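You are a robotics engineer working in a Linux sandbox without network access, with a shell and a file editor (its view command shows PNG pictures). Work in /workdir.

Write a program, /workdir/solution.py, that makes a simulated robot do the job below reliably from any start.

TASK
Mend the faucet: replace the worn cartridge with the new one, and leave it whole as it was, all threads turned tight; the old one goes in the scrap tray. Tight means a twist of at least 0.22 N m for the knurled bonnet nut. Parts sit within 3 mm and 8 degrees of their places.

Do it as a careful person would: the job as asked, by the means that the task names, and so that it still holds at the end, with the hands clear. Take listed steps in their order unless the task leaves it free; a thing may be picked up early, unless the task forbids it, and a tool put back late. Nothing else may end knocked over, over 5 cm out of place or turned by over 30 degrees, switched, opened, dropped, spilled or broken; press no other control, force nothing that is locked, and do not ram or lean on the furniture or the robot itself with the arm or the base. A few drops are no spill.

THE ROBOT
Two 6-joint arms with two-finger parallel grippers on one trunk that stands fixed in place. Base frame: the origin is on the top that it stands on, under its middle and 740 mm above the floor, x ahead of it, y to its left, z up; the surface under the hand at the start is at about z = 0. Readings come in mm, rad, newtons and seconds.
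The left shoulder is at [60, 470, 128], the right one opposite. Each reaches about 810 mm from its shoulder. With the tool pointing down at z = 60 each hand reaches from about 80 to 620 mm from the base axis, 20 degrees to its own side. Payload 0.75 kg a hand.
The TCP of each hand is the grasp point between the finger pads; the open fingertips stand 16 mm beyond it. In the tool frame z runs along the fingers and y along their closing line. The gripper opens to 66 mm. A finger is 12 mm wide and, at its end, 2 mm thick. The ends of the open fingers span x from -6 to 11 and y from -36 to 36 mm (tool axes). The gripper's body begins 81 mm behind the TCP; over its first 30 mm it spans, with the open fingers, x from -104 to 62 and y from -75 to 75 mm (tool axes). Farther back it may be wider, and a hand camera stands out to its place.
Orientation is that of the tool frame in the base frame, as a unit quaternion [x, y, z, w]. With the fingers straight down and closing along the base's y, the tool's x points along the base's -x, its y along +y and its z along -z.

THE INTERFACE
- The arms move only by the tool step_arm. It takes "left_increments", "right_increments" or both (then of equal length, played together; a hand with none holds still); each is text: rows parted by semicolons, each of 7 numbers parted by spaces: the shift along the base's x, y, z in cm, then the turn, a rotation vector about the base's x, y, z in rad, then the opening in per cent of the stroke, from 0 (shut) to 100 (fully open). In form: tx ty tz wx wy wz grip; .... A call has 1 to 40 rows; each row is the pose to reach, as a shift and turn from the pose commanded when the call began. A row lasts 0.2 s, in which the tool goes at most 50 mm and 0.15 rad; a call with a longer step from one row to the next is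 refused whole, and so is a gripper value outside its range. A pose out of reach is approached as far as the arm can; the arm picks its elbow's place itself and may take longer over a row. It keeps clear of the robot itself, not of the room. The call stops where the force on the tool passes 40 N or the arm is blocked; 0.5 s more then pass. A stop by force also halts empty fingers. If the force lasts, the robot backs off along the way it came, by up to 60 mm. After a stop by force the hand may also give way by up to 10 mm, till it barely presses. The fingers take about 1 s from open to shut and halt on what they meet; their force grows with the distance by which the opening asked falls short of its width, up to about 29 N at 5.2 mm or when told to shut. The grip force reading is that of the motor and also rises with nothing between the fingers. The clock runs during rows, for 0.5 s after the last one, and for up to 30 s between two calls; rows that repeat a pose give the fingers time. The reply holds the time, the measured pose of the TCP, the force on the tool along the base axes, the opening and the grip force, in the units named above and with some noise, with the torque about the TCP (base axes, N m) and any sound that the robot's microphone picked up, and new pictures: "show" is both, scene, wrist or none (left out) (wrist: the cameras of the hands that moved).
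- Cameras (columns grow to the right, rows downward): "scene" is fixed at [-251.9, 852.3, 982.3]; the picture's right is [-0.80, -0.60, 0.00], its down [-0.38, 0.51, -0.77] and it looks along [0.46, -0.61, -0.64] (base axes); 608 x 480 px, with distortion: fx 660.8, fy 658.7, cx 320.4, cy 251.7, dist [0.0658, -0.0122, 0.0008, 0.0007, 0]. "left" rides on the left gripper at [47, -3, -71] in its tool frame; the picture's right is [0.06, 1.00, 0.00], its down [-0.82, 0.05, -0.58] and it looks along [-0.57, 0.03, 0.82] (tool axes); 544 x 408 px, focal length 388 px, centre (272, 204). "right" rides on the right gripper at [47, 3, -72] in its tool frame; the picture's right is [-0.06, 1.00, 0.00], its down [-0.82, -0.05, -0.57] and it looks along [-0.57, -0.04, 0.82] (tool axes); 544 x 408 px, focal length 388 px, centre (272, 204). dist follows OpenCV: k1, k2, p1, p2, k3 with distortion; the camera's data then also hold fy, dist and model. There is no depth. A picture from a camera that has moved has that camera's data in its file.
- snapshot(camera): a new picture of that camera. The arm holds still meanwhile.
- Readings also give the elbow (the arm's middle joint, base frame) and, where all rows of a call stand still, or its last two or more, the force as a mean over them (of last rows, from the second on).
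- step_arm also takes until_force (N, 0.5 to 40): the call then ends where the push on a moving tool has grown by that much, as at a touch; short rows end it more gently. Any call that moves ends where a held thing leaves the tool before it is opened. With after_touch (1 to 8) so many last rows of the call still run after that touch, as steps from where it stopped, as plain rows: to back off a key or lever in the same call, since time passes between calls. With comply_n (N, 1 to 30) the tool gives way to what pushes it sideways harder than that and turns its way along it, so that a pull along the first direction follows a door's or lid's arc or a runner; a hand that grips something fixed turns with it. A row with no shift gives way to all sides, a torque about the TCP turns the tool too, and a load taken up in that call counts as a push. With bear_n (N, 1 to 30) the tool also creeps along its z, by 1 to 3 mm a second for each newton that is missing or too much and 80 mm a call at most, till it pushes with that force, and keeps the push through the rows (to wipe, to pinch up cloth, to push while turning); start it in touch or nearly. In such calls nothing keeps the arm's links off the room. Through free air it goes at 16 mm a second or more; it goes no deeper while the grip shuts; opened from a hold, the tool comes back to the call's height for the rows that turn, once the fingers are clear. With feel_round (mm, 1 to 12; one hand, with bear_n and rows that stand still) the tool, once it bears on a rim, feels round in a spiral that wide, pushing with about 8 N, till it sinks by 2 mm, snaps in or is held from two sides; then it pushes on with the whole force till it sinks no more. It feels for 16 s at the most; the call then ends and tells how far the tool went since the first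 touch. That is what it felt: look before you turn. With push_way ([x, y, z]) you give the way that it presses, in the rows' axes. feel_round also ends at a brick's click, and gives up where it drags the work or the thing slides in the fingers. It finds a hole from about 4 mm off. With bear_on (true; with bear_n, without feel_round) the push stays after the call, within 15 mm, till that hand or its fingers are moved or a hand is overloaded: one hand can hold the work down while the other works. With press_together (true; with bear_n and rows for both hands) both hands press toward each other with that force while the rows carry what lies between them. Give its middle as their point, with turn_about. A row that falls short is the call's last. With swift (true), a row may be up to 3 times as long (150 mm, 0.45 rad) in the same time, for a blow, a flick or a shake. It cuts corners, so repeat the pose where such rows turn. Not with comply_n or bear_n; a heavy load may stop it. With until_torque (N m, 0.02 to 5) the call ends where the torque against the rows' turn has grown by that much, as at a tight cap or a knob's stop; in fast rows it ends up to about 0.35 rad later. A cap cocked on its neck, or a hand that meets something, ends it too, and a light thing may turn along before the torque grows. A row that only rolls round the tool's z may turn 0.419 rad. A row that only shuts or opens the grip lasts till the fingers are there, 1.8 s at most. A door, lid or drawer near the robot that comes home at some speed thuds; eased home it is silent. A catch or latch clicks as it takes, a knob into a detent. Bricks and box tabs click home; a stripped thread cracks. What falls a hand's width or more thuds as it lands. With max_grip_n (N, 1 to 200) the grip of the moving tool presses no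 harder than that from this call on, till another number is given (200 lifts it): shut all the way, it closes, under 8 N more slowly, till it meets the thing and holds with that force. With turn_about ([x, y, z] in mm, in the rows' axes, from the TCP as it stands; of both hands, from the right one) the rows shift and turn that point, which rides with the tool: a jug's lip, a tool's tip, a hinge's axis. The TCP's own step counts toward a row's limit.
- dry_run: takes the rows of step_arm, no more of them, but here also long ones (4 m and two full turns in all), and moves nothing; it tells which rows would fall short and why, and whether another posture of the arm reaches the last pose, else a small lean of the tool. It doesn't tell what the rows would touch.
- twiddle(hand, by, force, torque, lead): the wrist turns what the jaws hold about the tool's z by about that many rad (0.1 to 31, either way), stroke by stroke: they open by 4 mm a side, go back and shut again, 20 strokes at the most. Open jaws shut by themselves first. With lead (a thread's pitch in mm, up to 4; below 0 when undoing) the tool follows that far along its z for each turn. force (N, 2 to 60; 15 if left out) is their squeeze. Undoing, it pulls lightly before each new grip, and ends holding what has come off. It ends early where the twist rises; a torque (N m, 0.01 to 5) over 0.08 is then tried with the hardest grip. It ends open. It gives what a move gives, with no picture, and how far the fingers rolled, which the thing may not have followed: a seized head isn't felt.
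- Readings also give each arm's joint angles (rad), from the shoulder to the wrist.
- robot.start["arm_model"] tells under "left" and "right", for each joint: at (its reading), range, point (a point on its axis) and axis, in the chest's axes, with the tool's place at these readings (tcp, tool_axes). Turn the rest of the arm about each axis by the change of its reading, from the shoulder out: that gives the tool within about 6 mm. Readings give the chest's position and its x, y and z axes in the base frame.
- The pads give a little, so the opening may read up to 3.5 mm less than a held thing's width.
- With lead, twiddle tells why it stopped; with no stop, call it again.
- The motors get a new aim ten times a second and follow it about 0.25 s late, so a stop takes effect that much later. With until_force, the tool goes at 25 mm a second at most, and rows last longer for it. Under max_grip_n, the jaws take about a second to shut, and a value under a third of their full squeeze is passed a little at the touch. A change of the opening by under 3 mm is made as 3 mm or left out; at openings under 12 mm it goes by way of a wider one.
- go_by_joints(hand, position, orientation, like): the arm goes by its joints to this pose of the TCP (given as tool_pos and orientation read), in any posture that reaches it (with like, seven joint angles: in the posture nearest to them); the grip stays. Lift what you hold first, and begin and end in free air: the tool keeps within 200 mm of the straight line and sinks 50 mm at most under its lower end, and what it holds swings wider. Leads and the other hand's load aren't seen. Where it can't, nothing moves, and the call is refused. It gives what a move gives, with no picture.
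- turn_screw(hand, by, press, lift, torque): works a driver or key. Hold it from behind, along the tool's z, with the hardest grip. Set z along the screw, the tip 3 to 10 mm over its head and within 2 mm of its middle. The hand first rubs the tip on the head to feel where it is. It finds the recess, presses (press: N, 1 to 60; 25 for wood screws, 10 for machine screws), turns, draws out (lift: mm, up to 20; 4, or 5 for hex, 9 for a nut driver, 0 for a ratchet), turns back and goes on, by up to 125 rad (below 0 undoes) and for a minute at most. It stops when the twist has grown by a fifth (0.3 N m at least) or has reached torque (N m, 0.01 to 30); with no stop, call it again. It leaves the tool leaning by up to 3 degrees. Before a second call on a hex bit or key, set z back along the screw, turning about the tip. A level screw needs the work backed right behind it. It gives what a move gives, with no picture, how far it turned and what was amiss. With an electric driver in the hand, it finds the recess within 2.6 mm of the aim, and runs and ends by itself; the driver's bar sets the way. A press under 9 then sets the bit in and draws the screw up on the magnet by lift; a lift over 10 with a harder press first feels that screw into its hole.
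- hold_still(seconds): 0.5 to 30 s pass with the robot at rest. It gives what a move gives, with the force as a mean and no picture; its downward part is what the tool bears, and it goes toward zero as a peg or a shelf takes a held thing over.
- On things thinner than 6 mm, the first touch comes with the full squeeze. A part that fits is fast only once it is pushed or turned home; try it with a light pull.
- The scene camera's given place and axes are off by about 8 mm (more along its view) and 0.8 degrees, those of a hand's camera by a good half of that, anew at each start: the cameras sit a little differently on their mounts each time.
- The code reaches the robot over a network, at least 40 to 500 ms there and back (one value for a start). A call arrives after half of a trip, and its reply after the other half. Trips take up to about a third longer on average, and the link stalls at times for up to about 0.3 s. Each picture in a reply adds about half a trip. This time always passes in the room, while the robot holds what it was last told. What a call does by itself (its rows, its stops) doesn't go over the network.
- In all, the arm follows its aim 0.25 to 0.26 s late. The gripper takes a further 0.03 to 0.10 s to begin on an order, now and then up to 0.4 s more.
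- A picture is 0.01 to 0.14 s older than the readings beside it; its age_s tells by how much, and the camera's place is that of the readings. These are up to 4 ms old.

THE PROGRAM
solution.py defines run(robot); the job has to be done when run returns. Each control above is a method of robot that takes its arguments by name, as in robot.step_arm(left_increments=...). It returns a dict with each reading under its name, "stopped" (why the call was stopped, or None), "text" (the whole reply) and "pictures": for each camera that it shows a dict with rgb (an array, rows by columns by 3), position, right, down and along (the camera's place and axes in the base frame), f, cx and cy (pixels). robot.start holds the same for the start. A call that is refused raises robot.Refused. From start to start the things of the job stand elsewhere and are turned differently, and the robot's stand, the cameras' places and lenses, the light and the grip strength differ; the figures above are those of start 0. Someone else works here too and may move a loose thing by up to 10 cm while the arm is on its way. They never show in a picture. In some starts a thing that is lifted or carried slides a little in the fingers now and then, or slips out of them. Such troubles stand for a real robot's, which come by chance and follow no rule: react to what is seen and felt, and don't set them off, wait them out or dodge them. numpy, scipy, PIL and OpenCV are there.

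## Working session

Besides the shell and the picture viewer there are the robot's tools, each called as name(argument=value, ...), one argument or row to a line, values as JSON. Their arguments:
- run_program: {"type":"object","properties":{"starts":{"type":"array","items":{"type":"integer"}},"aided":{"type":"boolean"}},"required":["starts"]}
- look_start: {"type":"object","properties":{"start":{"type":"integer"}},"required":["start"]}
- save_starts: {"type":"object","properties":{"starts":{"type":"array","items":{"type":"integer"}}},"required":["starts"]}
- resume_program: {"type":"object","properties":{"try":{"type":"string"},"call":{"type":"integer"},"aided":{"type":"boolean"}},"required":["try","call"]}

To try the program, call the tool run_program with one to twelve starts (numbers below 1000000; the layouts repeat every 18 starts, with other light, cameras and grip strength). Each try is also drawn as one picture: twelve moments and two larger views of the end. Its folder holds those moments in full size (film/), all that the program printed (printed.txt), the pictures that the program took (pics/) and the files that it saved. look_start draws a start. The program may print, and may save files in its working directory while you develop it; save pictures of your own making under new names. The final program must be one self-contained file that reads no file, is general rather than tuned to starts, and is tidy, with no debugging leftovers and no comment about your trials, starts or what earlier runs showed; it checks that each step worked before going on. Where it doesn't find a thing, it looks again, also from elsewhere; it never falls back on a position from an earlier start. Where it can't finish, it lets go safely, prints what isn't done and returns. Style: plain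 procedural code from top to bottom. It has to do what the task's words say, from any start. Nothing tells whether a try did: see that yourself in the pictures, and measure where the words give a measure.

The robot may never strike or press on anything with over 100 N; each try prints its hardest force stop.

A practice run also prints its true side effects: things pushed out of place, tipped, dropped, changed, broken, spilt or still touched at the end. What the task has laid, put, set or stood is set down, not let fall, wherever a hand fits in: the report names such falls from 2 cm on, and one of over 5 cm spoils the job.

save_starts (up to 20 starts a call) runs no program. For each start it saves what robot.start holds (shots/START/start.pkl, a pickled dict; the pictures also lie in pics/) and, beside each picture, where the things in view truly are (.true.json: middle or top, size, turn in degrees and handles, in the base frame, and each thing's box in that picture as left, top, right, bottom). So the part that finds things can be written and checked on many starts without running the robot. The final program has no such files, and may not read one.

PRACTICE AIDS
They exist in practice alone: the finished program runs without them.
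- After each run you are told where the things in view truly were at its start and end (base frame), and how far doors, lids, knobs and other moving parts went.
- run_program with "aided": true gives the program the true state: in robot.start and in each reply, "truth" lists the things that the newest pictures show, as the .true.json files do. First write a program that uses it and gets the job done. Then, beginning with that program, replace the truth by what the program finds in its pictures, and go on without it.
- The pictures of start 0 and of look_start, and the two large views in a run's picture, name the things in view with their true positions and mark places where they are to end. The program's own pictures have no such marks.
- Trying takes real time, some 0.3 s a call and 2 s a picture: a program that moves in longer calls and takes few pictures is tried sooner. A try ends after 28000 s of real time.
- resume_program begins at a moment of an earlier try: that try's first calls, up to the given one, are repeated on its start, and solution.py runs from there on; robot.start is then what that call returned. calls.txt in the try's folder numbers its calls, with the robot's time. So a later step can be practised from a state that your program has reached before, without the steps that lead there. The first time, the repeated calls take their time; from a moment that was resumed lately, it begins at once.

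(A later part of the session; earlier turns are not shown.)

```bash
cd /workdir; cat src/a_base.py
```

```text
"""Replace the worn cartridge of a single-lever faucet.

Both hands first calibrate themselves on the faucet with their own cameras. The nearer hand
takes off lever, dome cap and bonnet nut and stands them on the bench. The right hand sets the
worn cartridge in the scrap tray and the left hand fits the new one. The nearer hand then
screws the nut tight and presses cap and lever home. A part that slips out of the fingers is
looked for, picked up and stood on the bench, and its step is done afresh.

Lengths are in mm, angles in degrees (joints in rad), poses are 4 x 4 matrices. A part's frame
has its origin in the middle of its underside, z up, and -y toward spout, key or lever arm.
"""
from contextlib import suppress
from functools import cache
from itertools import product

import cv2
import numpy as np
from scipy.ndimage import gaussian_filter1d
from scipy.optimize import least_squares
from scipy.spatial.transform import Rotation

HANDS = ("left", "right")
SIDE = {"left": 1, "right": -1}
FULL_OPENING = 66.0
FINGERTIP = 16.0        # the fingertips lie this far beyond the TCP
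WRIST = 200.0           # the wrist lies this far behind it
REACH = 586.0           # how far the wrist may be from the shoulder with the elbow still bent
POLE = 25.0             # the radius of the pole that stands at the origin
PAD, TIPS = np.array([(2, 0, 8), (2, 0, FINGERTIP)])        # the middle of the pads and of the tips, in the tool

# The arm's errors: six joint offsets and the wrist's sag (degrees), a height offset (mm),
# then the shift (mm) and turn (degrees) of the camera on its mount.
ERROR_SPREAD = np.array([0.7, 0.7, 1.5, 3, 3, 3, 0.5, 4, 5, 5, 6, 0.5, 0.5, 0.5])

state = {}


class Trouble(Exception):
    """A step that cannot be done."""


class Setback(Trouble):
    """A step that went amiss and is worth another try."""


# ---------------------------------------------------------------- poses

def pose(position=(0, 0, 0), turn=(0, 0, 0)):
    """A pose from a position and a rotation vector."""
    result = np.eye(4)
    result[:3, :3] = cv2.Rodrigues(np.radians(np.array(turn, float)))[0]
    result[:3, 3] = position
    return result


def inverse(frame):
    return np.linalg.inv(frame)


def carry(frame, points):
    return np.asarray(points, float) @ frame[:3, :3].T + frame[:3, 3]


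def turn_of(frame):
    return Rotation.from_matrix(frame[:3, :3]).as_rotvec(degrees=True)


def wrap(angle):
    return (angle + 180) % 360 - 180


def heading(frame):
    """How far a frame's y axis is turned from the base's y, seen from above."""
    return np.degrees(np.arctan2(-frame[0, 1], frame[1, 1]))


def slant(frame):
    """The angle between a frame's z axis and the plumb line."""
    return np.degrees(np.arccos(min(1.0, abs(frame[2, 2]))))


def lean_of(tool):
    """The level rotation vector that takes a tool from straight down to where it points."""
    axis = np.cross((0, 0, -1), tool[:3, 2])
    return axis * np.degrees(np.arccos(np.clip(-tool[2, 2], -1, 1))) / max(np.linalg.norm(axis), 1e-9)


def box_gap(points, low, high):
    """How far points are outside a box."""
    excess = np.maximum(np.array(low) - points, points - np.array(high))
    return np.linalg.norm(np.maximum(excess, 0), axis=-1) + np.minimum(excess.max(-1), 0)


def standing(x, y, z=0.0, yaw=0.0):
    return pose((x, y, z), (0, 0, yaw))


def raised(frame, height):
    return pose((0, 0, height)) @ frame


def pointing(position, yaw, tilt=0.0):
    """A tool pose with level closing line, the fingers tilted from straight down toward yaw."""
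    return pose(position, (0, 0, yaw)) @ pose(turn=(0, 180 - tilt, 0))


# ---------------------------------------------------------------- the arms

def other(hand):
    return HANDS[hand == "left"]


def note(reply):
    state["reading"] = reply
    snap, pop = [reply["text"].rfind(sound) for sound in ("snap", "pop")]
    if snap != pop:
        state["snapped"] = snap > pop
    return reply


def read(hand, name):
    return np.array(state["reading"][f"{hand}_{name}"], float)


def push_force(hand):
    return read(hand, "wrist_force")[2]


def read_joints(hand):
    return read(hand, "joint angles")[state[hand]["moving"]]


def read_tool(hand):
    tool = pose(read(hand, "tool_pos"))
    tool[:3, :3] = Rotation.from_quat(read(hand, "orientation")).as_matrix()
    return tool


def set_up(robot):
    state.clear()
    state.update(robot=robot, reading=robot.start, snapped=False)
    chest = np.array(robot.start["chest position"], float)
    for hand in HANDS:
        model = robot.start["arm_model"][hand]
        lengths = np.linalg.norm(model["axis"], axis=1)
        moving = lengths > 0.5
        tool = pose(chest + model["tcp"])
        tool[:3, :3] = Rotation.from_matrix(np.transpose(model["tool_axes"])).as_matrix()
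        state[hand] = {
            "moving": moving,
            "at": np.array(model["at"])[moving],
            "range": np.array(model["range"])[moving],
            "points": np.array(model["point"])[moving] + chest,
            "axes": np.array(model["axis"])[moving] / lengths[moving, None],
            "tool": tool,
            "errors": np.zeros(len(ERROR_SPREAD)),
            "opening": FULL_OPENING,
            "holding": None,
            "strain": np.zeros(6),
            "parked": False,
            "missed": [],
        }
        state[hand]["mount"] = inverse(read_tool(hand)) @ given_camera(robot.start["pictures"][hand])


def forward(hand, joints):
    """The tool's pose at these joint angles, and a point and direction of each joint's axis."""
    arm = state[hand]
    rotation, shift = np.eye(3), np.zeros(3)
    points, axes = np.empty((6, 3)), np.empty((6, 3))
    for k, angle in enumerate(joints - arm["at"]):
        points[k] = rotation @ arm["points"][k] + shift
        axes[k] = rotation @ arm["axes"][k]
        rotation = rotation @ cv2.Rodrigues(arm["axes"][k] * angle)[0]
        shift = points[k] - rotation @ arm["points"][k]
    moved = np.eye(4)
    moved[:3, :3], moved[:3, 3] = rotation, shift
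    return moved @ arm["tool"], points, axes


def joint_offsets(tool, axes, errors):
    """True joint angles less those read; the wrist also gives way to the hand's weight."""
    offsets = errors[:6].copy()
    offsets[3:5] += errors[6] * (axes[3:5] @ (-tool[1, 2], tool[0, 2], 0))
    return np.radians(offsets)


def corrected(hand, tool, joints, errors):
    """Where a tool truly is that is read at this pose."""
    nominal, _, axes = forward(hand, joints)
    true = forward(hand, joints + joint_offsets(nominal, axes, errors))[0]
    return raised(true @ inverse(nominal) @ tool, errors[7])


def tool_now(hand):
    return corrected(hand, read_tool(hand), read_joints(hand), state[hand]["errors"])


def held_pose(hand):
    return tool_now(hand) @ state[hand]["grip"]


def underside(hand):
    return held_pose(hand)[2, 3]


def solve_joints(hand, goal, joints):
    """The joint readings near the given ones that bring the true tool to goal, and the miss."""
    errors = state[hand]["errors"]
    goal = raised(goal, -errors[7])
    for _ in range(25):
        nominal, _, axes = forward(hand, joints)
        tool, points, axes = forward(hand, joints + joint_offsets(nominal, axes, errors))
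        turn = cv2.Rodrigues(goal[:3, :3] @ tool[:3, :3].T)[0].ravel()
        miss = np.r_[goal[:3, 3] - tool[:3, 3], 200 * turn]
        if np.abs(miss).max() < 0.02:
            break
        jacobian = np.vstack([np.cross(axes, tool[:3, 3] - points).T, 200 * axes.T])
        step = np.linalg.solve(jacobian.T @ jacobian + 9 * np.eye(6), jacobian.T @ miss)
        joints = joints + step * min(1.0, 0.3 / np.abs(step).max())
        joints[2] = max(joints[2], 0.25)
    return joints, np.linalg.norm(miss)


def hand_balls(tool, opening):
    """Balls (middle and radius) that cover a hand."""
    y = opening / 2
    half = [(2, y, 8, 8), (0, y + 6, -12, 16), (-2, y + 8, -38, 25), (-2, y + 8, -62, 26),
            (-6, 20, -88, 34), (-6, 55, -88, 34)]
    body = [(48, 0, -80, 24), (-93, 0, -115, 46), (-55, 0, -110, 30), (-10, 0, -130, 42),
            (-10, 0, -170, 42), (0, 0, -205, 36)]
    balls = np.array(half + [(x, -y, z, radius) for x, y, z, radius in half] + body)
    return np.c_[carry(tool, balls[:, :3]), balls[:, 3]]


def pole_gap(hand, tool):
    """How far a hand is from the pole and from the space behind it that its arm cannot enter."""
    balls = hand_balls(tool, FULL_OPENING)
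    beyond = np.maximum(balls[:, :2] * (1, SIDE[hand]), 0)
    return (np.linalg.norm(beyond, axis=1) - balls[:, 3]).min() - POLE


def leeway(hand, joints):
    """How far (rad) a posture is from the joints' ends, a stretched elbow and a straight wrist."""
    low, high = state[hand]["range"].T
    return min((joints - low).min(), (high - joints).min(), joints[2] - 0.38, joints[4] - 0.2)


def plan_line(hand, joints, start, goal, pace=35.0):
    """Postures along the straight line from start to goal, and the least leeway on it."""
    leans = [lean_of(frame) for frame in (start, goal)]
    yaws = [heading(pose(turn=-lean) @ frame) for lean, frame in zip(leans, (start, goal))]
    lean = leans[1] - leans[0]
    way = goal[:3, 3] - start[:3, 3]
    shortest = wrap(yaws[1] - yaws[0])
    plans = []
    for swing in (shortest, shortest - np.copysign(360, shortest)):
        count = int(max(np.linalg.norm(way) / pace, np.hypot(swing, np.linalg.norm(lean)) / 7)) + 1
        postures, least = [joints], np.inf
        for part in np.arange(1, count + 1) / count:
            point = pose(start[:3, 3] + way * part, leans[0] + lean * part)
            point = point @ pointing((0, 0, 0), yaws[0] + swing * part)
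            posture, miss = solve_joints(hand, point, postures[-1])
            postures.append(posture)
            least = min(least, leeway(hand, posture) - miss / 10, pole_gap(hand, point) / 50)
        plans.append((postures[1:], least))
        low, high = state[hand]["range"][5]
        if low < postures[-1][5] < high:
            return plans[-1]
    return max(plans, key=lambda plan: plan[1])


def route_leeway(hand, goals):
    """The least leeway on the way from where the hand is through these poses."""
    joints, start, least = read_joints(hand), tool_now(hand), np.inf
    for goal in goals:
        postures, room = plan_line(hand, joints, start, goal, pace=80)
        joints, start, least = postures[-1], goal, min(least, room)
        if least < -0.3:
            break
    return least


def step(hand, rows, **options):
    """Play rows of shift (mm) and turn (degrees) with the hand's present opening."""
    grip = 100 * state[hand]["opening"] / FULL_OPENING
    lines = [np.r_[np.array(row[:3]) / 10, np.radians(row[3:]), grip] for row in rows]
    text = "; ".join(" ".join(f"{value:.4f}" for value in line) for line in lines)
    state[hand]["parked"] = False
    return note(state["robot"].step_arm(**{f"{hand}_increments": text}, **options))


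def glide(hand, row, rest=0):
    """Shift and turn by one row's worth, in as many rows as that takes."""
    count = int(max(np.linalg.norm(row[:3]) / 20, np.linalg.norm(row[3:]) / 5)) + 1
    return step(hand, [row * min((k + 1) / count, 1) for k in range(count + rest)])


def has_lost(hand):
    return state[hand]["holding"] is not None and read(hand, "grip_width") < 0.72 * state[hand]["width"]


def check_hold(hand):
    if has_lost(hand):
        raise Setback(f"the {state[hand]['holding']['name']} slipped out of the {hand} hand")


def move(hand, goal, pace=35.0, rest=1):
    """Move the true tool straight to goal, at most pace mm a row and gently with a part in hand."""
    start = tool_now(hand)
    pace = min(pace, 14) if state[hand]["holding"] else pace
    first = solve_joints(hand, start, read_joints(hand))[0]
    postures = [first] + plan_line(hand, first, start, goal, pace)[0]
    frames = [forward(hand, first)[0]]
    for before, after in zip(postures, postures[1:]):
        end = forward(hand, after)[0]
        count = int(max(np.linalg.norm((end - frames[-1])[:3, 3]) / 44, np.abs(after - before).max() / 0.2,
                        np.linalg.norm(turn_of(end @ inverse(frames[-1]))) / 7.5)) + 1
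        frames += [forward(hand, before + (after - before) * (k + 1) / count)[0] for k in range(count)]
    for begin in range(0, len(frames) - 1, 22):
        origin = frames[begin]
        rows = [np.r_[frame[:3, 3] - origin[:3, 3], turn_of(frame @ inverse(origin))]
                for frame in frames[begin + 1:begin + 23]]
        if begin + 23 >= len(frames):
            rows += rows[-1:] * rest
        stopped = step(hand, rows)["stopped"]
        check_hold(hand)
        if stopped:
            raise Setback(f"the {hand} hand was stopped on its way ({stopped})")


def roll(hand, angle, rise=0.0, pace=8.0, **options):
    """Turn the last joint alone, anticlockwise seen from above, and lift the hand meanwhile."""
    count = int(abs(angle) / pace) + 1
    whole = np.r_[0, 0, rise, -read_tool(hand)[:3, 2] * angle]
    return step(hand, [whole * (k + 1) / count for k in range(count)], **options)


def gap_to(hand, goal):
    """The shift and the turn from the true tool to goal."""
    tool = tool_now(hand)
    return goal[:3, 3] - tool[:3, 3], turn_of(goal @ inverse(tool))


def nudge(hand, goal, point=(0, 0, 0), gain=0.8):
    """Swing the wrist, which hardly sticks, so that a point in the hand comes over its place."""
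    tool = tool_now(hand)
    wrist, here = carry(tool, (0, 0, -WRIST)), carry(tool, point)
    miss = (carry(goal, point) - here) * (gain, gain, 0)
    swing = np.degrees(np.cross((0, 0, 1), miss) / min((here - wrist)[2], -170))
    turn = swing + tool[:3, 2] * ((gain * gap_to(hand, goal)[1] - swing) @ tool[:3, 2])
    glide(hand, np.r_[np.cross(np.radians(turn), tool[:3, 3] - wrist), turn])


def settle(hand, goal, within=0.7, point=(0, 0, 0), tries=10):
    """Work off what the joints' friction leaves of the way to goal; returns the sideways miss."""
    for attempt in range(tries + 1):
        shift, turn = gap_to(hand, goal)
        shift[2] *= push_force(hand) < 9
        miss = np.linalg.norm((carry(goal, point) - carry(tool_now(hand), point))[:2])
        at_wrist = shift + np.cross(np.radians(turn), goal[:3, 2] * -WRIST)
        rough = np.linalg.norm(at_wrist[:2]) > 4 or abs(shift[2]) > 2
        if attempt == tries or miss < within and not rough and abs(turn[2]) < 1.5:
            return miss
        if rough and attempt < tries - 3:
            glide(hand, np.r_[shift, turn] * 0.8)
        else:
            nudge(hand, goal, point)


def set_grip(hand, opening):
    """Open or shut the fingers and wait till they have come to rest."""
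    state[hand]["opening"] = opening
    for rows in (3, 2, 2, 2):
        before = read(hand, "grip_width")
        step(hand, [np.zeros(6)] * rows)
        width = read(hand, "grip_width")
        if abs(width - opening) < 1 or abs(width - before) < 0.4:
            break


def shoulder(hand):
    return state[hand]["points"][1]


def bearing(hand, point):
    """The direction and distance from a hand's shoulder to a point, seen from above."""
    x, y = np.array(point[:2]) - shoulder(hand)[:2]
    return np.degrees(np.arctan2(y, x)), np.hypot(x, y)


def stretch(hand, tool):
    return np.linalg.norm(carry(tool, (0, 0, -WRIST)) - shoulder(hand))


def within_reach(hand, tool, reach=REACH):
    """The pose with the fingers leant outward as far as the arm needs to get there."""
    outward = np.radians(bearing(hand, tool[:2, 3])[0])
    for lean in range(60):
        leant = pose(tool[:3, 3], (lean * np.sin(outward), -lean * np.cos(outward), 0)) @ pose(-tool[:3, 3]) @ tool
        if stretch(hand, leant) <= reach:
            break
    return leant
```

```bash
cd /workdir; cat src/b_vision.py src/c_parts.py
```

```text
# ---------------------------------------------------------------- pictures

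ANY, WARMER, COOLER, DARKER = range(4)      # how the inside of an outline differs from the outside


def given_camera(picture):
    camera = pose(picture["position"])
    axes = np.column_stack([picture["right"], picture["down"], picture["along"]])
    camera[:3, :3] = Rotation.from_matrix(axes).as_matrix()
    return camera


def look(hand):
    """A picture of the resting hand's camera, with the readings that go with it."""
    picture = step(hand, [np.zeros(6)] * 2, show="wrist")["pictures"][hand]
    return {
        "hand": hand,
        "rgb": cv2.GaussianBlur(picture["rgb"].astype(np.float32), (0, 0), 0.8),
        "f": picture["f"],
        "centre": np.array([picture["cx"], picture["cy"]]),
        "tool": read_tool(hand),
        "joints": read_joints(hand),
        "width": float(read(hand, "grip_width")),
        "given": given_camera(picture),
    }


def mount(hand, errors=None):
    """The camera's pose in the tool's frame."""
    errors = state[hand]["errors"] if errors is None else errors
    return state[hand]["mount"] @ pose(errors[8:11], errors[11:14])


def tool_of(view, errors=None):
    errors = state[view["hand"]]["errors"] if errors is None else errors
    return corrected(view["hand"], view["tool"], view["joints"], errors)


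def camera_of(view, errors=None):
    return tool_of(view, errors) @ mount(view["hand"], errors)


def project(view, in_camera, points):
    points = carry(in_camera, points)
    return view["centre"] + view["f"] * points[..., :2] / np.maximum(points[..., 2:], 1.0)


def on_level(view, pixels, height):
    """Where the lines of sight through these pixels meet a level plane."""
    camera = camera_of(view)
    flat = (np.atleast_2d(pixels) - view["centre"]) / view["f"]
    rays = np.c_[flat, np.ones(len(flat))] @ camera[:3, :3].T
    return camera[:3, 3] + rays * (height - camera[2, 3]) / np.minimum(rays[:, 2:], -0.02)


def sample(image, pixels, outside=0):
    pixels = pixels.astype(np.float32)
    return cv2.remap(image, pixels[..., 0], pixels[..., 1], cv2.INTER_LINEAR,
                     borderMode=cv2.BORDER_CONSTANT, borderValue=outside)


def warmth(rgb):
    return np.log((rgb[..., 0] + 8) / (rgb[..., 2] + 8))


def redness(rgb):
    red, green, blue = np.moveaxis(rgb, -1, 0)
    return np.minimum(red - 2 * green + blue, red - blue) / (red + 25)


def blueness(rgb):
    red, green, blue = np.moveaxis(rgb, -1, 0)
    return (blue - (red + green) / 2) / (blue + 25)


def patches(score, level, smallest=5):
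    """The patches where score passes level: rows of column, row and area."""
    count, _, stats, middles = cv2.connectedComponentsWithStats((score > level).astype(np.uint8))
    found = np.c_[middles, stats[:, cv2.CC_STAT_AREA]][1:count]
    return found[found[:, 2] >= smallest]


def find_dot(view, colour, pixel, radius, reach):
    """The middle of a dot of this colour and about this radius (pixels) near a pixel, or None."""
    span = int(reach + 2 * radius + 4)
    grid = np.stack(np.meshgrid(*[np.arange(-span, span + 1)] * 2), -1) + np.round(pixel)
    score = colour(sample(view["rgb"], grid))
    smooth = cv2.blur(score, (int(radius) // 2 * 2 + 1,) * 2)
    smooth[np.linalg.norm(grid - pixel, axis=-1) > reach + radius] = -1
    peak = np.unravel_index(smooth.argmax(), smooth.shape)
    if smooth[peak] < 0.12:
        return None
    ground = max(np.median(score[np.linalg.norm(grid - grid[peak], axis=-1) < 2.2 * radius + 2]), 0)
    labels = cv2.connectedComponents((score > (smooth[peak] + ground) / 2).astype(np.uint8))[1]
    dot = labels == labels[peak]
    if labels[peak] == 0 or not 0.3 < dot.sum() / (np.pi * radius ** 2) < 1.7:
        return None
    return grid[dot].mean(0)


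# ---------------------------------------------------------------- outlines
# An outline is an array with a row for each sample: a point, a second point a little farther
# along the edge (so that the inside lies to the left as the camera sees it) and the contrast.

def segment(start, end, contrast, count):
    start, end = np.array(start, float), np.array(end, float)
    points = start + (end - start) * ((np.arange(count) + 1) / (count + 1))[:, None]
    return np.c_[points, points + (end - start) / 100, np.full(count, contrast)]


def arc(radius, height, contrast, middle=0.0, span=360.0, count=48):
    angles = np.radians(middle + span * ((np.arange(count) + 0.5) / count - 0.5))
    ends = [np.c_[radius * np.cos(a), radius * np.sin(a), np.full(count, height)]
            for a in (angles, angles + 0.01)]
    return np.c_[ends[0], ends[1], np.full(count, contrast)]


def unhidden(outline, eye, posts):
    """The samples that no post (radius, bottom, top) on the part's axis hides from the eye."""
    points = outline[:, :3]
    rays = eye - points
    keep = np.ones(len(points), bool)
    for radius, bottom, top in posts:
        first, last = [np.clip((z - points[:, 2]) / rays[:, 2], 0, 1) for z in (bottom, top)]
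        nearest = -(points[:, :2] * rays[:, :2]).sum(1) / (rays[:, :2] ** 2).sum(1)
        passing = points[:, :2] + rays[:, :2] * np.clip(nearest, first, last)[:, None]
        keep &= (np.linalg.norm(passing, axis=1) > radius) | (last <= first)
    return outline[keep]


def finger_outline(width):
    pieces = []
    for side in (-1, 1):
        y = side * width / 2
        corners = [(-10.7, y, -30), (-2.6, y, FINGERTIP), (7.5, y, FINGERTIP),
                   (7.5, y + side * 1.1, FINGERTIP), (12, y + side * 19.3, -15)][::-side]
        counts = [24, 6, 0, 20][::-side]
        pieces += [segment(a, b, DARKER, n) for a, b, n in zip(corners, corners[1:], counts) if n]
    return np.vstack(pieces)


def open_area(view):
    """Which pixels are free of the fingers and the picture's rim."""
    if "open" not in view:
        area = np.zeros(view["rgb"].shape[:2], np.uint8)
        area[3:-3, 3:-3] = 1
        in_camera = inverse(mount(view["hand"]))
        for side in (-1, 1):
            y = side * view["width"] / 2
            corners = [(-15, y, -55), (-2.6, y, FINGERTIP), (7.5, y, FINGERTIP),
                       (15, y + side * 32, -36), (15, y + side * 60, -36), (0, y + side * 60, -60)]
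            hull = cv2.convexHull(project(view, in_camera, corners).astype(np.int32))
            cv2.fillConvexPoly(area, hull, 0)
            cv2.polylines(area, [hull], True, 0, 7)
        view["open"] = area
    return view["open"]


def find_edges(view, in_camera, outline, reach):
    """Search across each sample of an outline for its edge: model points, pixels and normals."""
    pixels = project(view, in_camera, outline[:, :3])
    along = project(view, in_camera, outline[:, 3:6]) - pixels
    normals = np.c_[-along[:, 1], along[:, 0]] / (np.linalg.norm(along, axis=1)[:, None] + 1e-9)
    offsets = np.arange(-reach - 4, reach + 4.1, 0.5)
    lines = pixels[:, None] + normals[:, None] * offsets[:, None]
    colours = sample(view["rgb"], lines)
    slope = np.linalg.norm(gaussian_filter1d(colours, 1.5, axis=1, order=1), axis=2)
    inner, outer = np.roll(colours, 6, 1), np.roll(colours, -6, 1)
    warmer = warmth(inner) - warmth(outer)
    darker = np.log((outer.sum(2) + 30) / (inner.sum(2) + 30))
    contrast = outline[:, 6:7].astype(int)
    fitting = np.choose(contrast, [np.ones_like(warmer), warmer / 0.5, -warmer / 0.3, darker])
    usable = (sample(open_area(view), lines) > 0) | (contrast == DARKER)
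    usable &= (np.abs(offsets) <= reach) & (fitting > 0.4) & (colours.min(2) + colours.max(2) > 0)
    usable &= (slope >= np.roll(slope, 1, 1)) & (slope > np.roll(slope, -1, 1)) & (slope > 1.0)
    nearness = 1 - 0.5 * (offsets / reach) ** 2
    score = np.where(usable, np.sqrt(slope) * np.minimum(fitting, 1) * nearness, 0)
    found = score.max(1) > 0
    rows, best = np.flatnonzero(found), score.argmax(1)[found]
    before, at, after = slope[rows, best - 1], slope[rows, best], slope[rows, best + 1]
    exact = offsets[best] + 0.25 * (before - after) / (before - 2 * at + after)
    return outline[found, :3], pixels[found] + normals[found] * exact[:, None], normals[found]


def find_dots(view, in_camera, dots, reach):
    """Those dots of a shape that show: their points on the shape and their pixels."""
    found = []
    for point, radius, colour in dots:
        size = view["f"] * radius / np.linalg.norm(carry(in_camera, point))
        pixel = find_dot(view, colour, project(view, in_camera, point), size, reach)
        if pixel is not None:
            found.append((point, pixel))
    return found


def measure(view, in_camera, shape, reach):
    """Find a shape's edges and dots: their points on the shape, their pixels and normals."""
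    outline, dots = shape(inverse(in_camera)[:3, 3])
    found = [find_edges(view, in_camera, outline, reach)]
    for point, pixel in find_dots(view, in_camera, dots, reach):
        found.append((np.tile(point, (8, 1)), np.tile(pixel, (8, 1)), np.tile(np.eye(2), (4, 1))))
    return [np.vstack(column) for column in zip(*found)]


def misfit(view, in_camera, measured):
    points, pixels, normals = measured
    return ((project(view, in_camera, points) - pixels) * normals).sum(1)


def fit(sights, frames, values, spread, reaches):
    """Adjust values till the shapes lie on their edges.

    sights are pairs of view and shape, frames(values) gives each shape's pose in its camera,
    spread is how far each value is expected to be from 0, reaches are the search widths of the
    rounds. Returns the values and, for each sight, how many samples agree with them.
    """
    def residuals(guess, measured, scale):
        pixels = np.concatenate([misfit(view, frame, found) for (view, _), frame, found
                                 in zip(sights, frames(guess), measured)]) / scale
        return np.r_[0.7 * np.sign(pixels) * np.sqrt(np.log1p(pixels ** 2)), guess / spread]

    for reach in reaches:
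        measured = [measure(view, frame, shape, reach) for (view, shape), frame in zip(sights, frames(values))]
        values = least_squares(residuals, values, args=(measured, max(0.7, reach / 5)),
                               x_scale=spread, max_nfev=12, ftol=1e-4).x
    agreeing = [int((np.abs(misfit(view, frame, found)) < 1.2).sum())
                for (view, _), frame, found in zip(sights, frames(values), measured)]
    return values, agreeing


def in_sight(view, in_camera, shape):
    """How many of a shape's samples lie in the open part of the picture."""
    outline, dots = shape(inverse(in_camera)[:3, 3])
    points = np.vstack([outline[:, :3]] + [[point] * 8 for point, _, _ in dots])
    return int(sample(open_area(view), project(view, in_camera, points)[None]).sum())


def fit_part(view, shape, guess, pivot, spread, reaches=(12, 6, 3)):
    """A part's pose from one picture, and what share of it agrees; spread is in pivot's frame."""
    def placed(values):
        return pivot @ pose(values[:3], values[3:]) @ inverse(pivot) @ guess

    from_base = inverse(camera_of(view))
    values, agreeing = fit([(view, shape)], lambda values: [from_base @ placed(values)],
                           np.zeros(6), np.array(spread, float), reaches)
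    return placed(values), agreeing[0] / max(in_sight(view, from_base @ placed(values), shape), 50)


def ring_places(view, rings, middle, span=130, count=4):
    """Where near middle an upright part with these level circles on it seems to stand."""
    steps = np.arange(-span - 26, span + 27)
    ground = np.stack(np.meshgrid(steps, steps, [0]), -1)[:, :, 0] + middle
    shades = np.log(view["rgb"] + 25)
    score = 0
    for radius, height in rings:
        pixels = project(view, inverse(camera_of(view)), ground + (0, 0, height))
        plan, seen = sample(shades, pixels), sample(open_area(view), pixels)
        slopes = [cv2.Sobel(plan, cv2.CV_32F, *order) * seen[..., None] for order in ((1, 0), (0, 1))]
        for angle in np.arange(24) * np.pi / 12:
            across = np.abs(slopes[0] * np.cos(angle) + slopes[1] * np.sin(angle)).max(2)
            along = np.abs(slopes[1] * np.cos(angle) - slopes[0] * np.sin(angle)).max(2)
            x, y = 26 + round(radius * np.cos(angle)), 26 + round(radius * np.sin(angle))
            edge = (across - along) / (across + along + 0.2)
            score = score + edge[y:y + 2 * span + 1, x:x + 2 * span + 1]
    score = cv2.GaussianBlur(score.astype(np.float32), (0, 0), 0.8)
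    peaks = np.argwhere(score == cv2.dilate(score, np.ones((15, 15))))
    peaks = peaks[np.argsort(-score[tuple(peaks.T)])[:count]]
    return [ground[row + 26, column + 26] for row, column in peaks]


# ---------------------------------------------------------------- the parts' shapes
# A shape gives, for an eye in the part's frame, the outline and the dots (point, radius, colour).

SLAB = np.array([(-90, 50), (-90, -100), (90, -100), (90, 50)], float)
SLAB_TOP = 36.0
COLLAR_TOP = 117.0
NECK, STEM = (11.3, 36.0, 51.55), (6.2, 51.5, 66.0)        # radius, bottom and top on a cartridge
LEVER_DOTS = np.array([(-4, -5.3, 26.2), (4, -5.3, 26.2)])


def sight_angles(eye, radius):
    """The direction of the eye from the axis, and half the arc of a cylinder that faces it."""
    return (np.degrees(np.arctan2(eye[1], eye[0])),
            np.degrees(np.arccos(min(1.0, radius / np.hypot(eye[0], eye[1])))))


def far_arc(eye, radius, height, contrast, count):
    facing, half = sight_angles(eye, radius)
    return arc(radius, height, contrast, facing + 180, 360 - 2 * half, count)


def near_arc(eye, radius, height, contrast, count):
    facing, half = sight_angles(eye, radius)
    return arc(radius, height, contrast, facing, 2 * half, int(count * half / 90))


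def flanks(eye, radius, bottom, top, contrast, count):
    facing, half = np.radians(sight_angles(eye, radius))
    rising, falling = [(radius * np.cos(a), radius * np.sin(a)) for a in (facing + half, facing - half)]
    count *= half > 0.3
    return np.vstack([segment((*rising, bottom), (*rising, top), contrast, count),
                      segment((*falling, top), (*falling, bottom), contrast, count)])


def lever_shape(eye):
    arm = [segment((x, -24, 25.5), (x, -60, 25.5), ANY, 8) for x in (-10.5, 10.5)]
    dots = [(point, 2.4, colour) for point, colour in zip(LEVER_DOTS, (redness, blueness))]
    return np.vstack([arc(18.75, 26, ANY)] + arm), dots


def cap_shape(eye):
    """The hole, the outside, and as much of the lower rim as shows through the hole."""
    facing = sight_angles(eye, 0)[0]
    inside = arc(23.6, 0, ANY, facing + 180, 80, 20)
    passing = inside[:, :2] + (eye[:2] - inside[:, :2]) * 27.7 / eye[2]
    return np.vstack([arc(12.57, 27.7, ANY, count=44), inside[np.linalg.norm(passing, axis=1) < 11.3],
                      arc(22.6, 23.2, ANY, facing + 180, 110, 14),
                      near_arc(eye, 25.6, 0, ANY, 20), flanks(eye, 25.6, 1, 13, ANY, 3)]), []


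def nut_shape(eye):
    return np.vstack([arc(22.5, 16, ANY), arc(12.35, 16, ANY, count=32), near_arc(eye, 22.7, 0.2, ANY, 20)]), []


def stem_shape(eye):
    """The top of a cartridge, which shows whatever is fitted round it."""
    corners = np.array([(-1, -1), (1, -1), (1, 1), (-1, 1)])
    edges = [unhidden(arc(11.5, NECK[2], ANY, count=36), eye, [STEM])]
    for a, b in zip(corners, np.roll(corners, -1, 0)):
        a, b = 0.9 * a + 0.1 * b, 0.9 * b + 0.1 * a
        facing = (a + b) @ eye[:2] > 40
        for size, height in [(4.16, STEM[2]), (4.45, 52)] if facing else [(4.45, STEM[2])]:
            edges.append(segment((*a * size, height), (*b * size, height), ANY, 6))
    sides = [np.linalg.det([eye[:2], corner]) for corner in corners]
    for corner in corners[[np.argmin(sides), np.argmax(sides)]] * 4.34:
        edges.append(segment((*corner, STEM[1]), (*corner, STEM[2]), ANY, 5))
    return np.vstack(edges), []


def shoulder_shape(eye, contrast=ANY):
    """As much of a cartridge as stands out of the faucet's bore."""
    rim = [unhidden(far_arc(eye, 17.5, 35.4, contrast, 24), eye, [NECK, STEM]), near_arc(eye, 17.5, 35.4, ANY, 16)]
    dot = unhidden(np.array([(-14.3, 0, 36.2)]), eye, [(12.5, 36, NECK[2])])
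    return np.vstack(rim + [stem_shape(eye)[0]]), [(point, 1.8, redness) for point in dot]


def cartridge_shape(eye, contrast=ANY):
    outline, dots = shoulder_shape(eye, contrast)
    return np.vstack([outline, near_arc(eye, 17.5, 0.9, contrast, 24), flanks(eye, 17.4, 3, 33, contrast, 8)]), dots


def blue_cartridge_shape(eye):
    return cartridge_shape(eye, COOLER)


# What is known of each loose part. rings: the circles on it that it is found by (radius, height).
# yaws: the turns that it is tried in. tint: how much warmer than the bench it looks, at least and at most.
# width, hold: the jaws' opening on it and the height at which they hold it. tips: their opening to press on it.
# seat, entered, mouth, clear: the height of its underside in its seat (for the nut, where its thread
# begins), well entered, at the seat's mouth, and passing over the faucet.
LEVER = dict(name="lever", shape=lever_shape, rings=[(18.75, 26)], yaws=range(0, 360, 15), tint=(-0.7, 0.1),
             height=26, width=41.5, hold=11, tips=16, seat=137, entered=142, mouth=151, clear=162)
CAP = dict(name="dome cap", shape=cap_shape, rings=[(12.6, 27.7), (12.6, 27.7), (22.5, 23)], yaws=[0], tint=(-0.7, 0.1),
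           height=28, width=50.4, hold=12, tips=30, seat=107, entered=112, mouth=125, clear=162)
NUT = dict(name="bonnet nut", shape=nut_shape, rings=[(22.5, 16), (12.35, 16)], yaws=[0], tint=(0.1, 2),
           height=16, width=44.9, hold=10.5, seat=113.5, entered=119, mouth=126, clear=162)
WORN = dict(name="worn cartridge", shape=cartridge_shape, rings=[(11.5, 51.5), (17.5, 35.5)], yaws=range(0, 360, 18),
            tint=(-0.4, 0.4), height=66, width=21.6, hold=48, seat=85, entered=110, mouth=117, clear=130)
NEW = dict(WORN, name="new cartridge", shape=blue_cartridge_shape, tint=(-3, -0.5))
PARTS = (LEVER, CAP, NUT, WORN, NEW)
THREAD_PITCH, THREAD = 1.5, 1080.0        # the nut is tight this far down its thread
STEM_PLAY = 2.0                           # the lever may be turned this far against the stem
SCRAP_TRAY, TRAY_FLOOR = (130, 160), 4.0


def slab_outline(eye, top):
    """The slab's edges that stand clear against the bench, beside a faucet that is top high."""
    edges = [segment((*a, SLAB_TOP), (*b, SLAB_TOP), COOLER, 30)
             for a, b in zip(SLAB, np.roll(SLAB, -1, 0))
             if np.linalg.det([b - a, eye[:2] - a]) > -2 * np.linalg.norm(b - a)]
    outline = unhidden(np.vstack(edges), eye, [(29, SLAB_TOP, top)])
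    points, keep = outline[:, :3], np.ones(len(outline), bool)
    for height in [62, 80, 98] + [156] * (top > 156):
        passing = points + (eye - points) * (height - SLAB_TOP) / (eye[2] - SLAB_TOP)
        keep &= (np.abs(passing[:, 0]) > 19) | (passing[:, 1] > 0) | (passing[:, 1] < -124)
    return outline[keep]


def on_slab(eye, shape, seat, top):
    lift = np.array([0, 0, seat])
    outline, dots = shape(eye - lift)
    return (np.vstack([slab_outline(eye, top), outline + np.r_[lift, lift, 0]]),
            [(point + lift, radius, colour) for point, radius, colour in dots])


def whole_faucet(eye):
    return on_slab(eye, lever_shape, LEVER["seat"], 163)


def faucet_with_stem(eye):
    return on_slab(eye, stem_shape, NEW["seat"], 151)


def empty_faucet(eye):
    rim = unhidden(far_arc(eye, 25.35, 107.4, ANY, 24), eye, [(21, 107, COLLAR_TOP)])
    return np.vstack([slab_outline(eye, COLLAR_TOP), rim, far_arc(eye, 20.05, COLLAR_TOP, WARMER, 32),
                      near_arc(eye, 17.5, COLLAR_TOP, COOLER, 28)]), []


WHOLE = dict(name="faucet", shape=whole_faucet, rings=[(18.75, 163)], yaws=range(-40, 41, 8), height=163)
OPENED = dict(WHOLE, shape=faucet_with_stem, rings=[(11.5, 136.5)], height=151)
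EMPTY = dict(WHOLE, shape=empty_faucet, rings=[(20, COLLAR_TOP), (17.5, COLLAR_TOP)], height=COLLAR_TOP)


def fingers(width):
    return lambda eye: (finger_outline(width), [])
```

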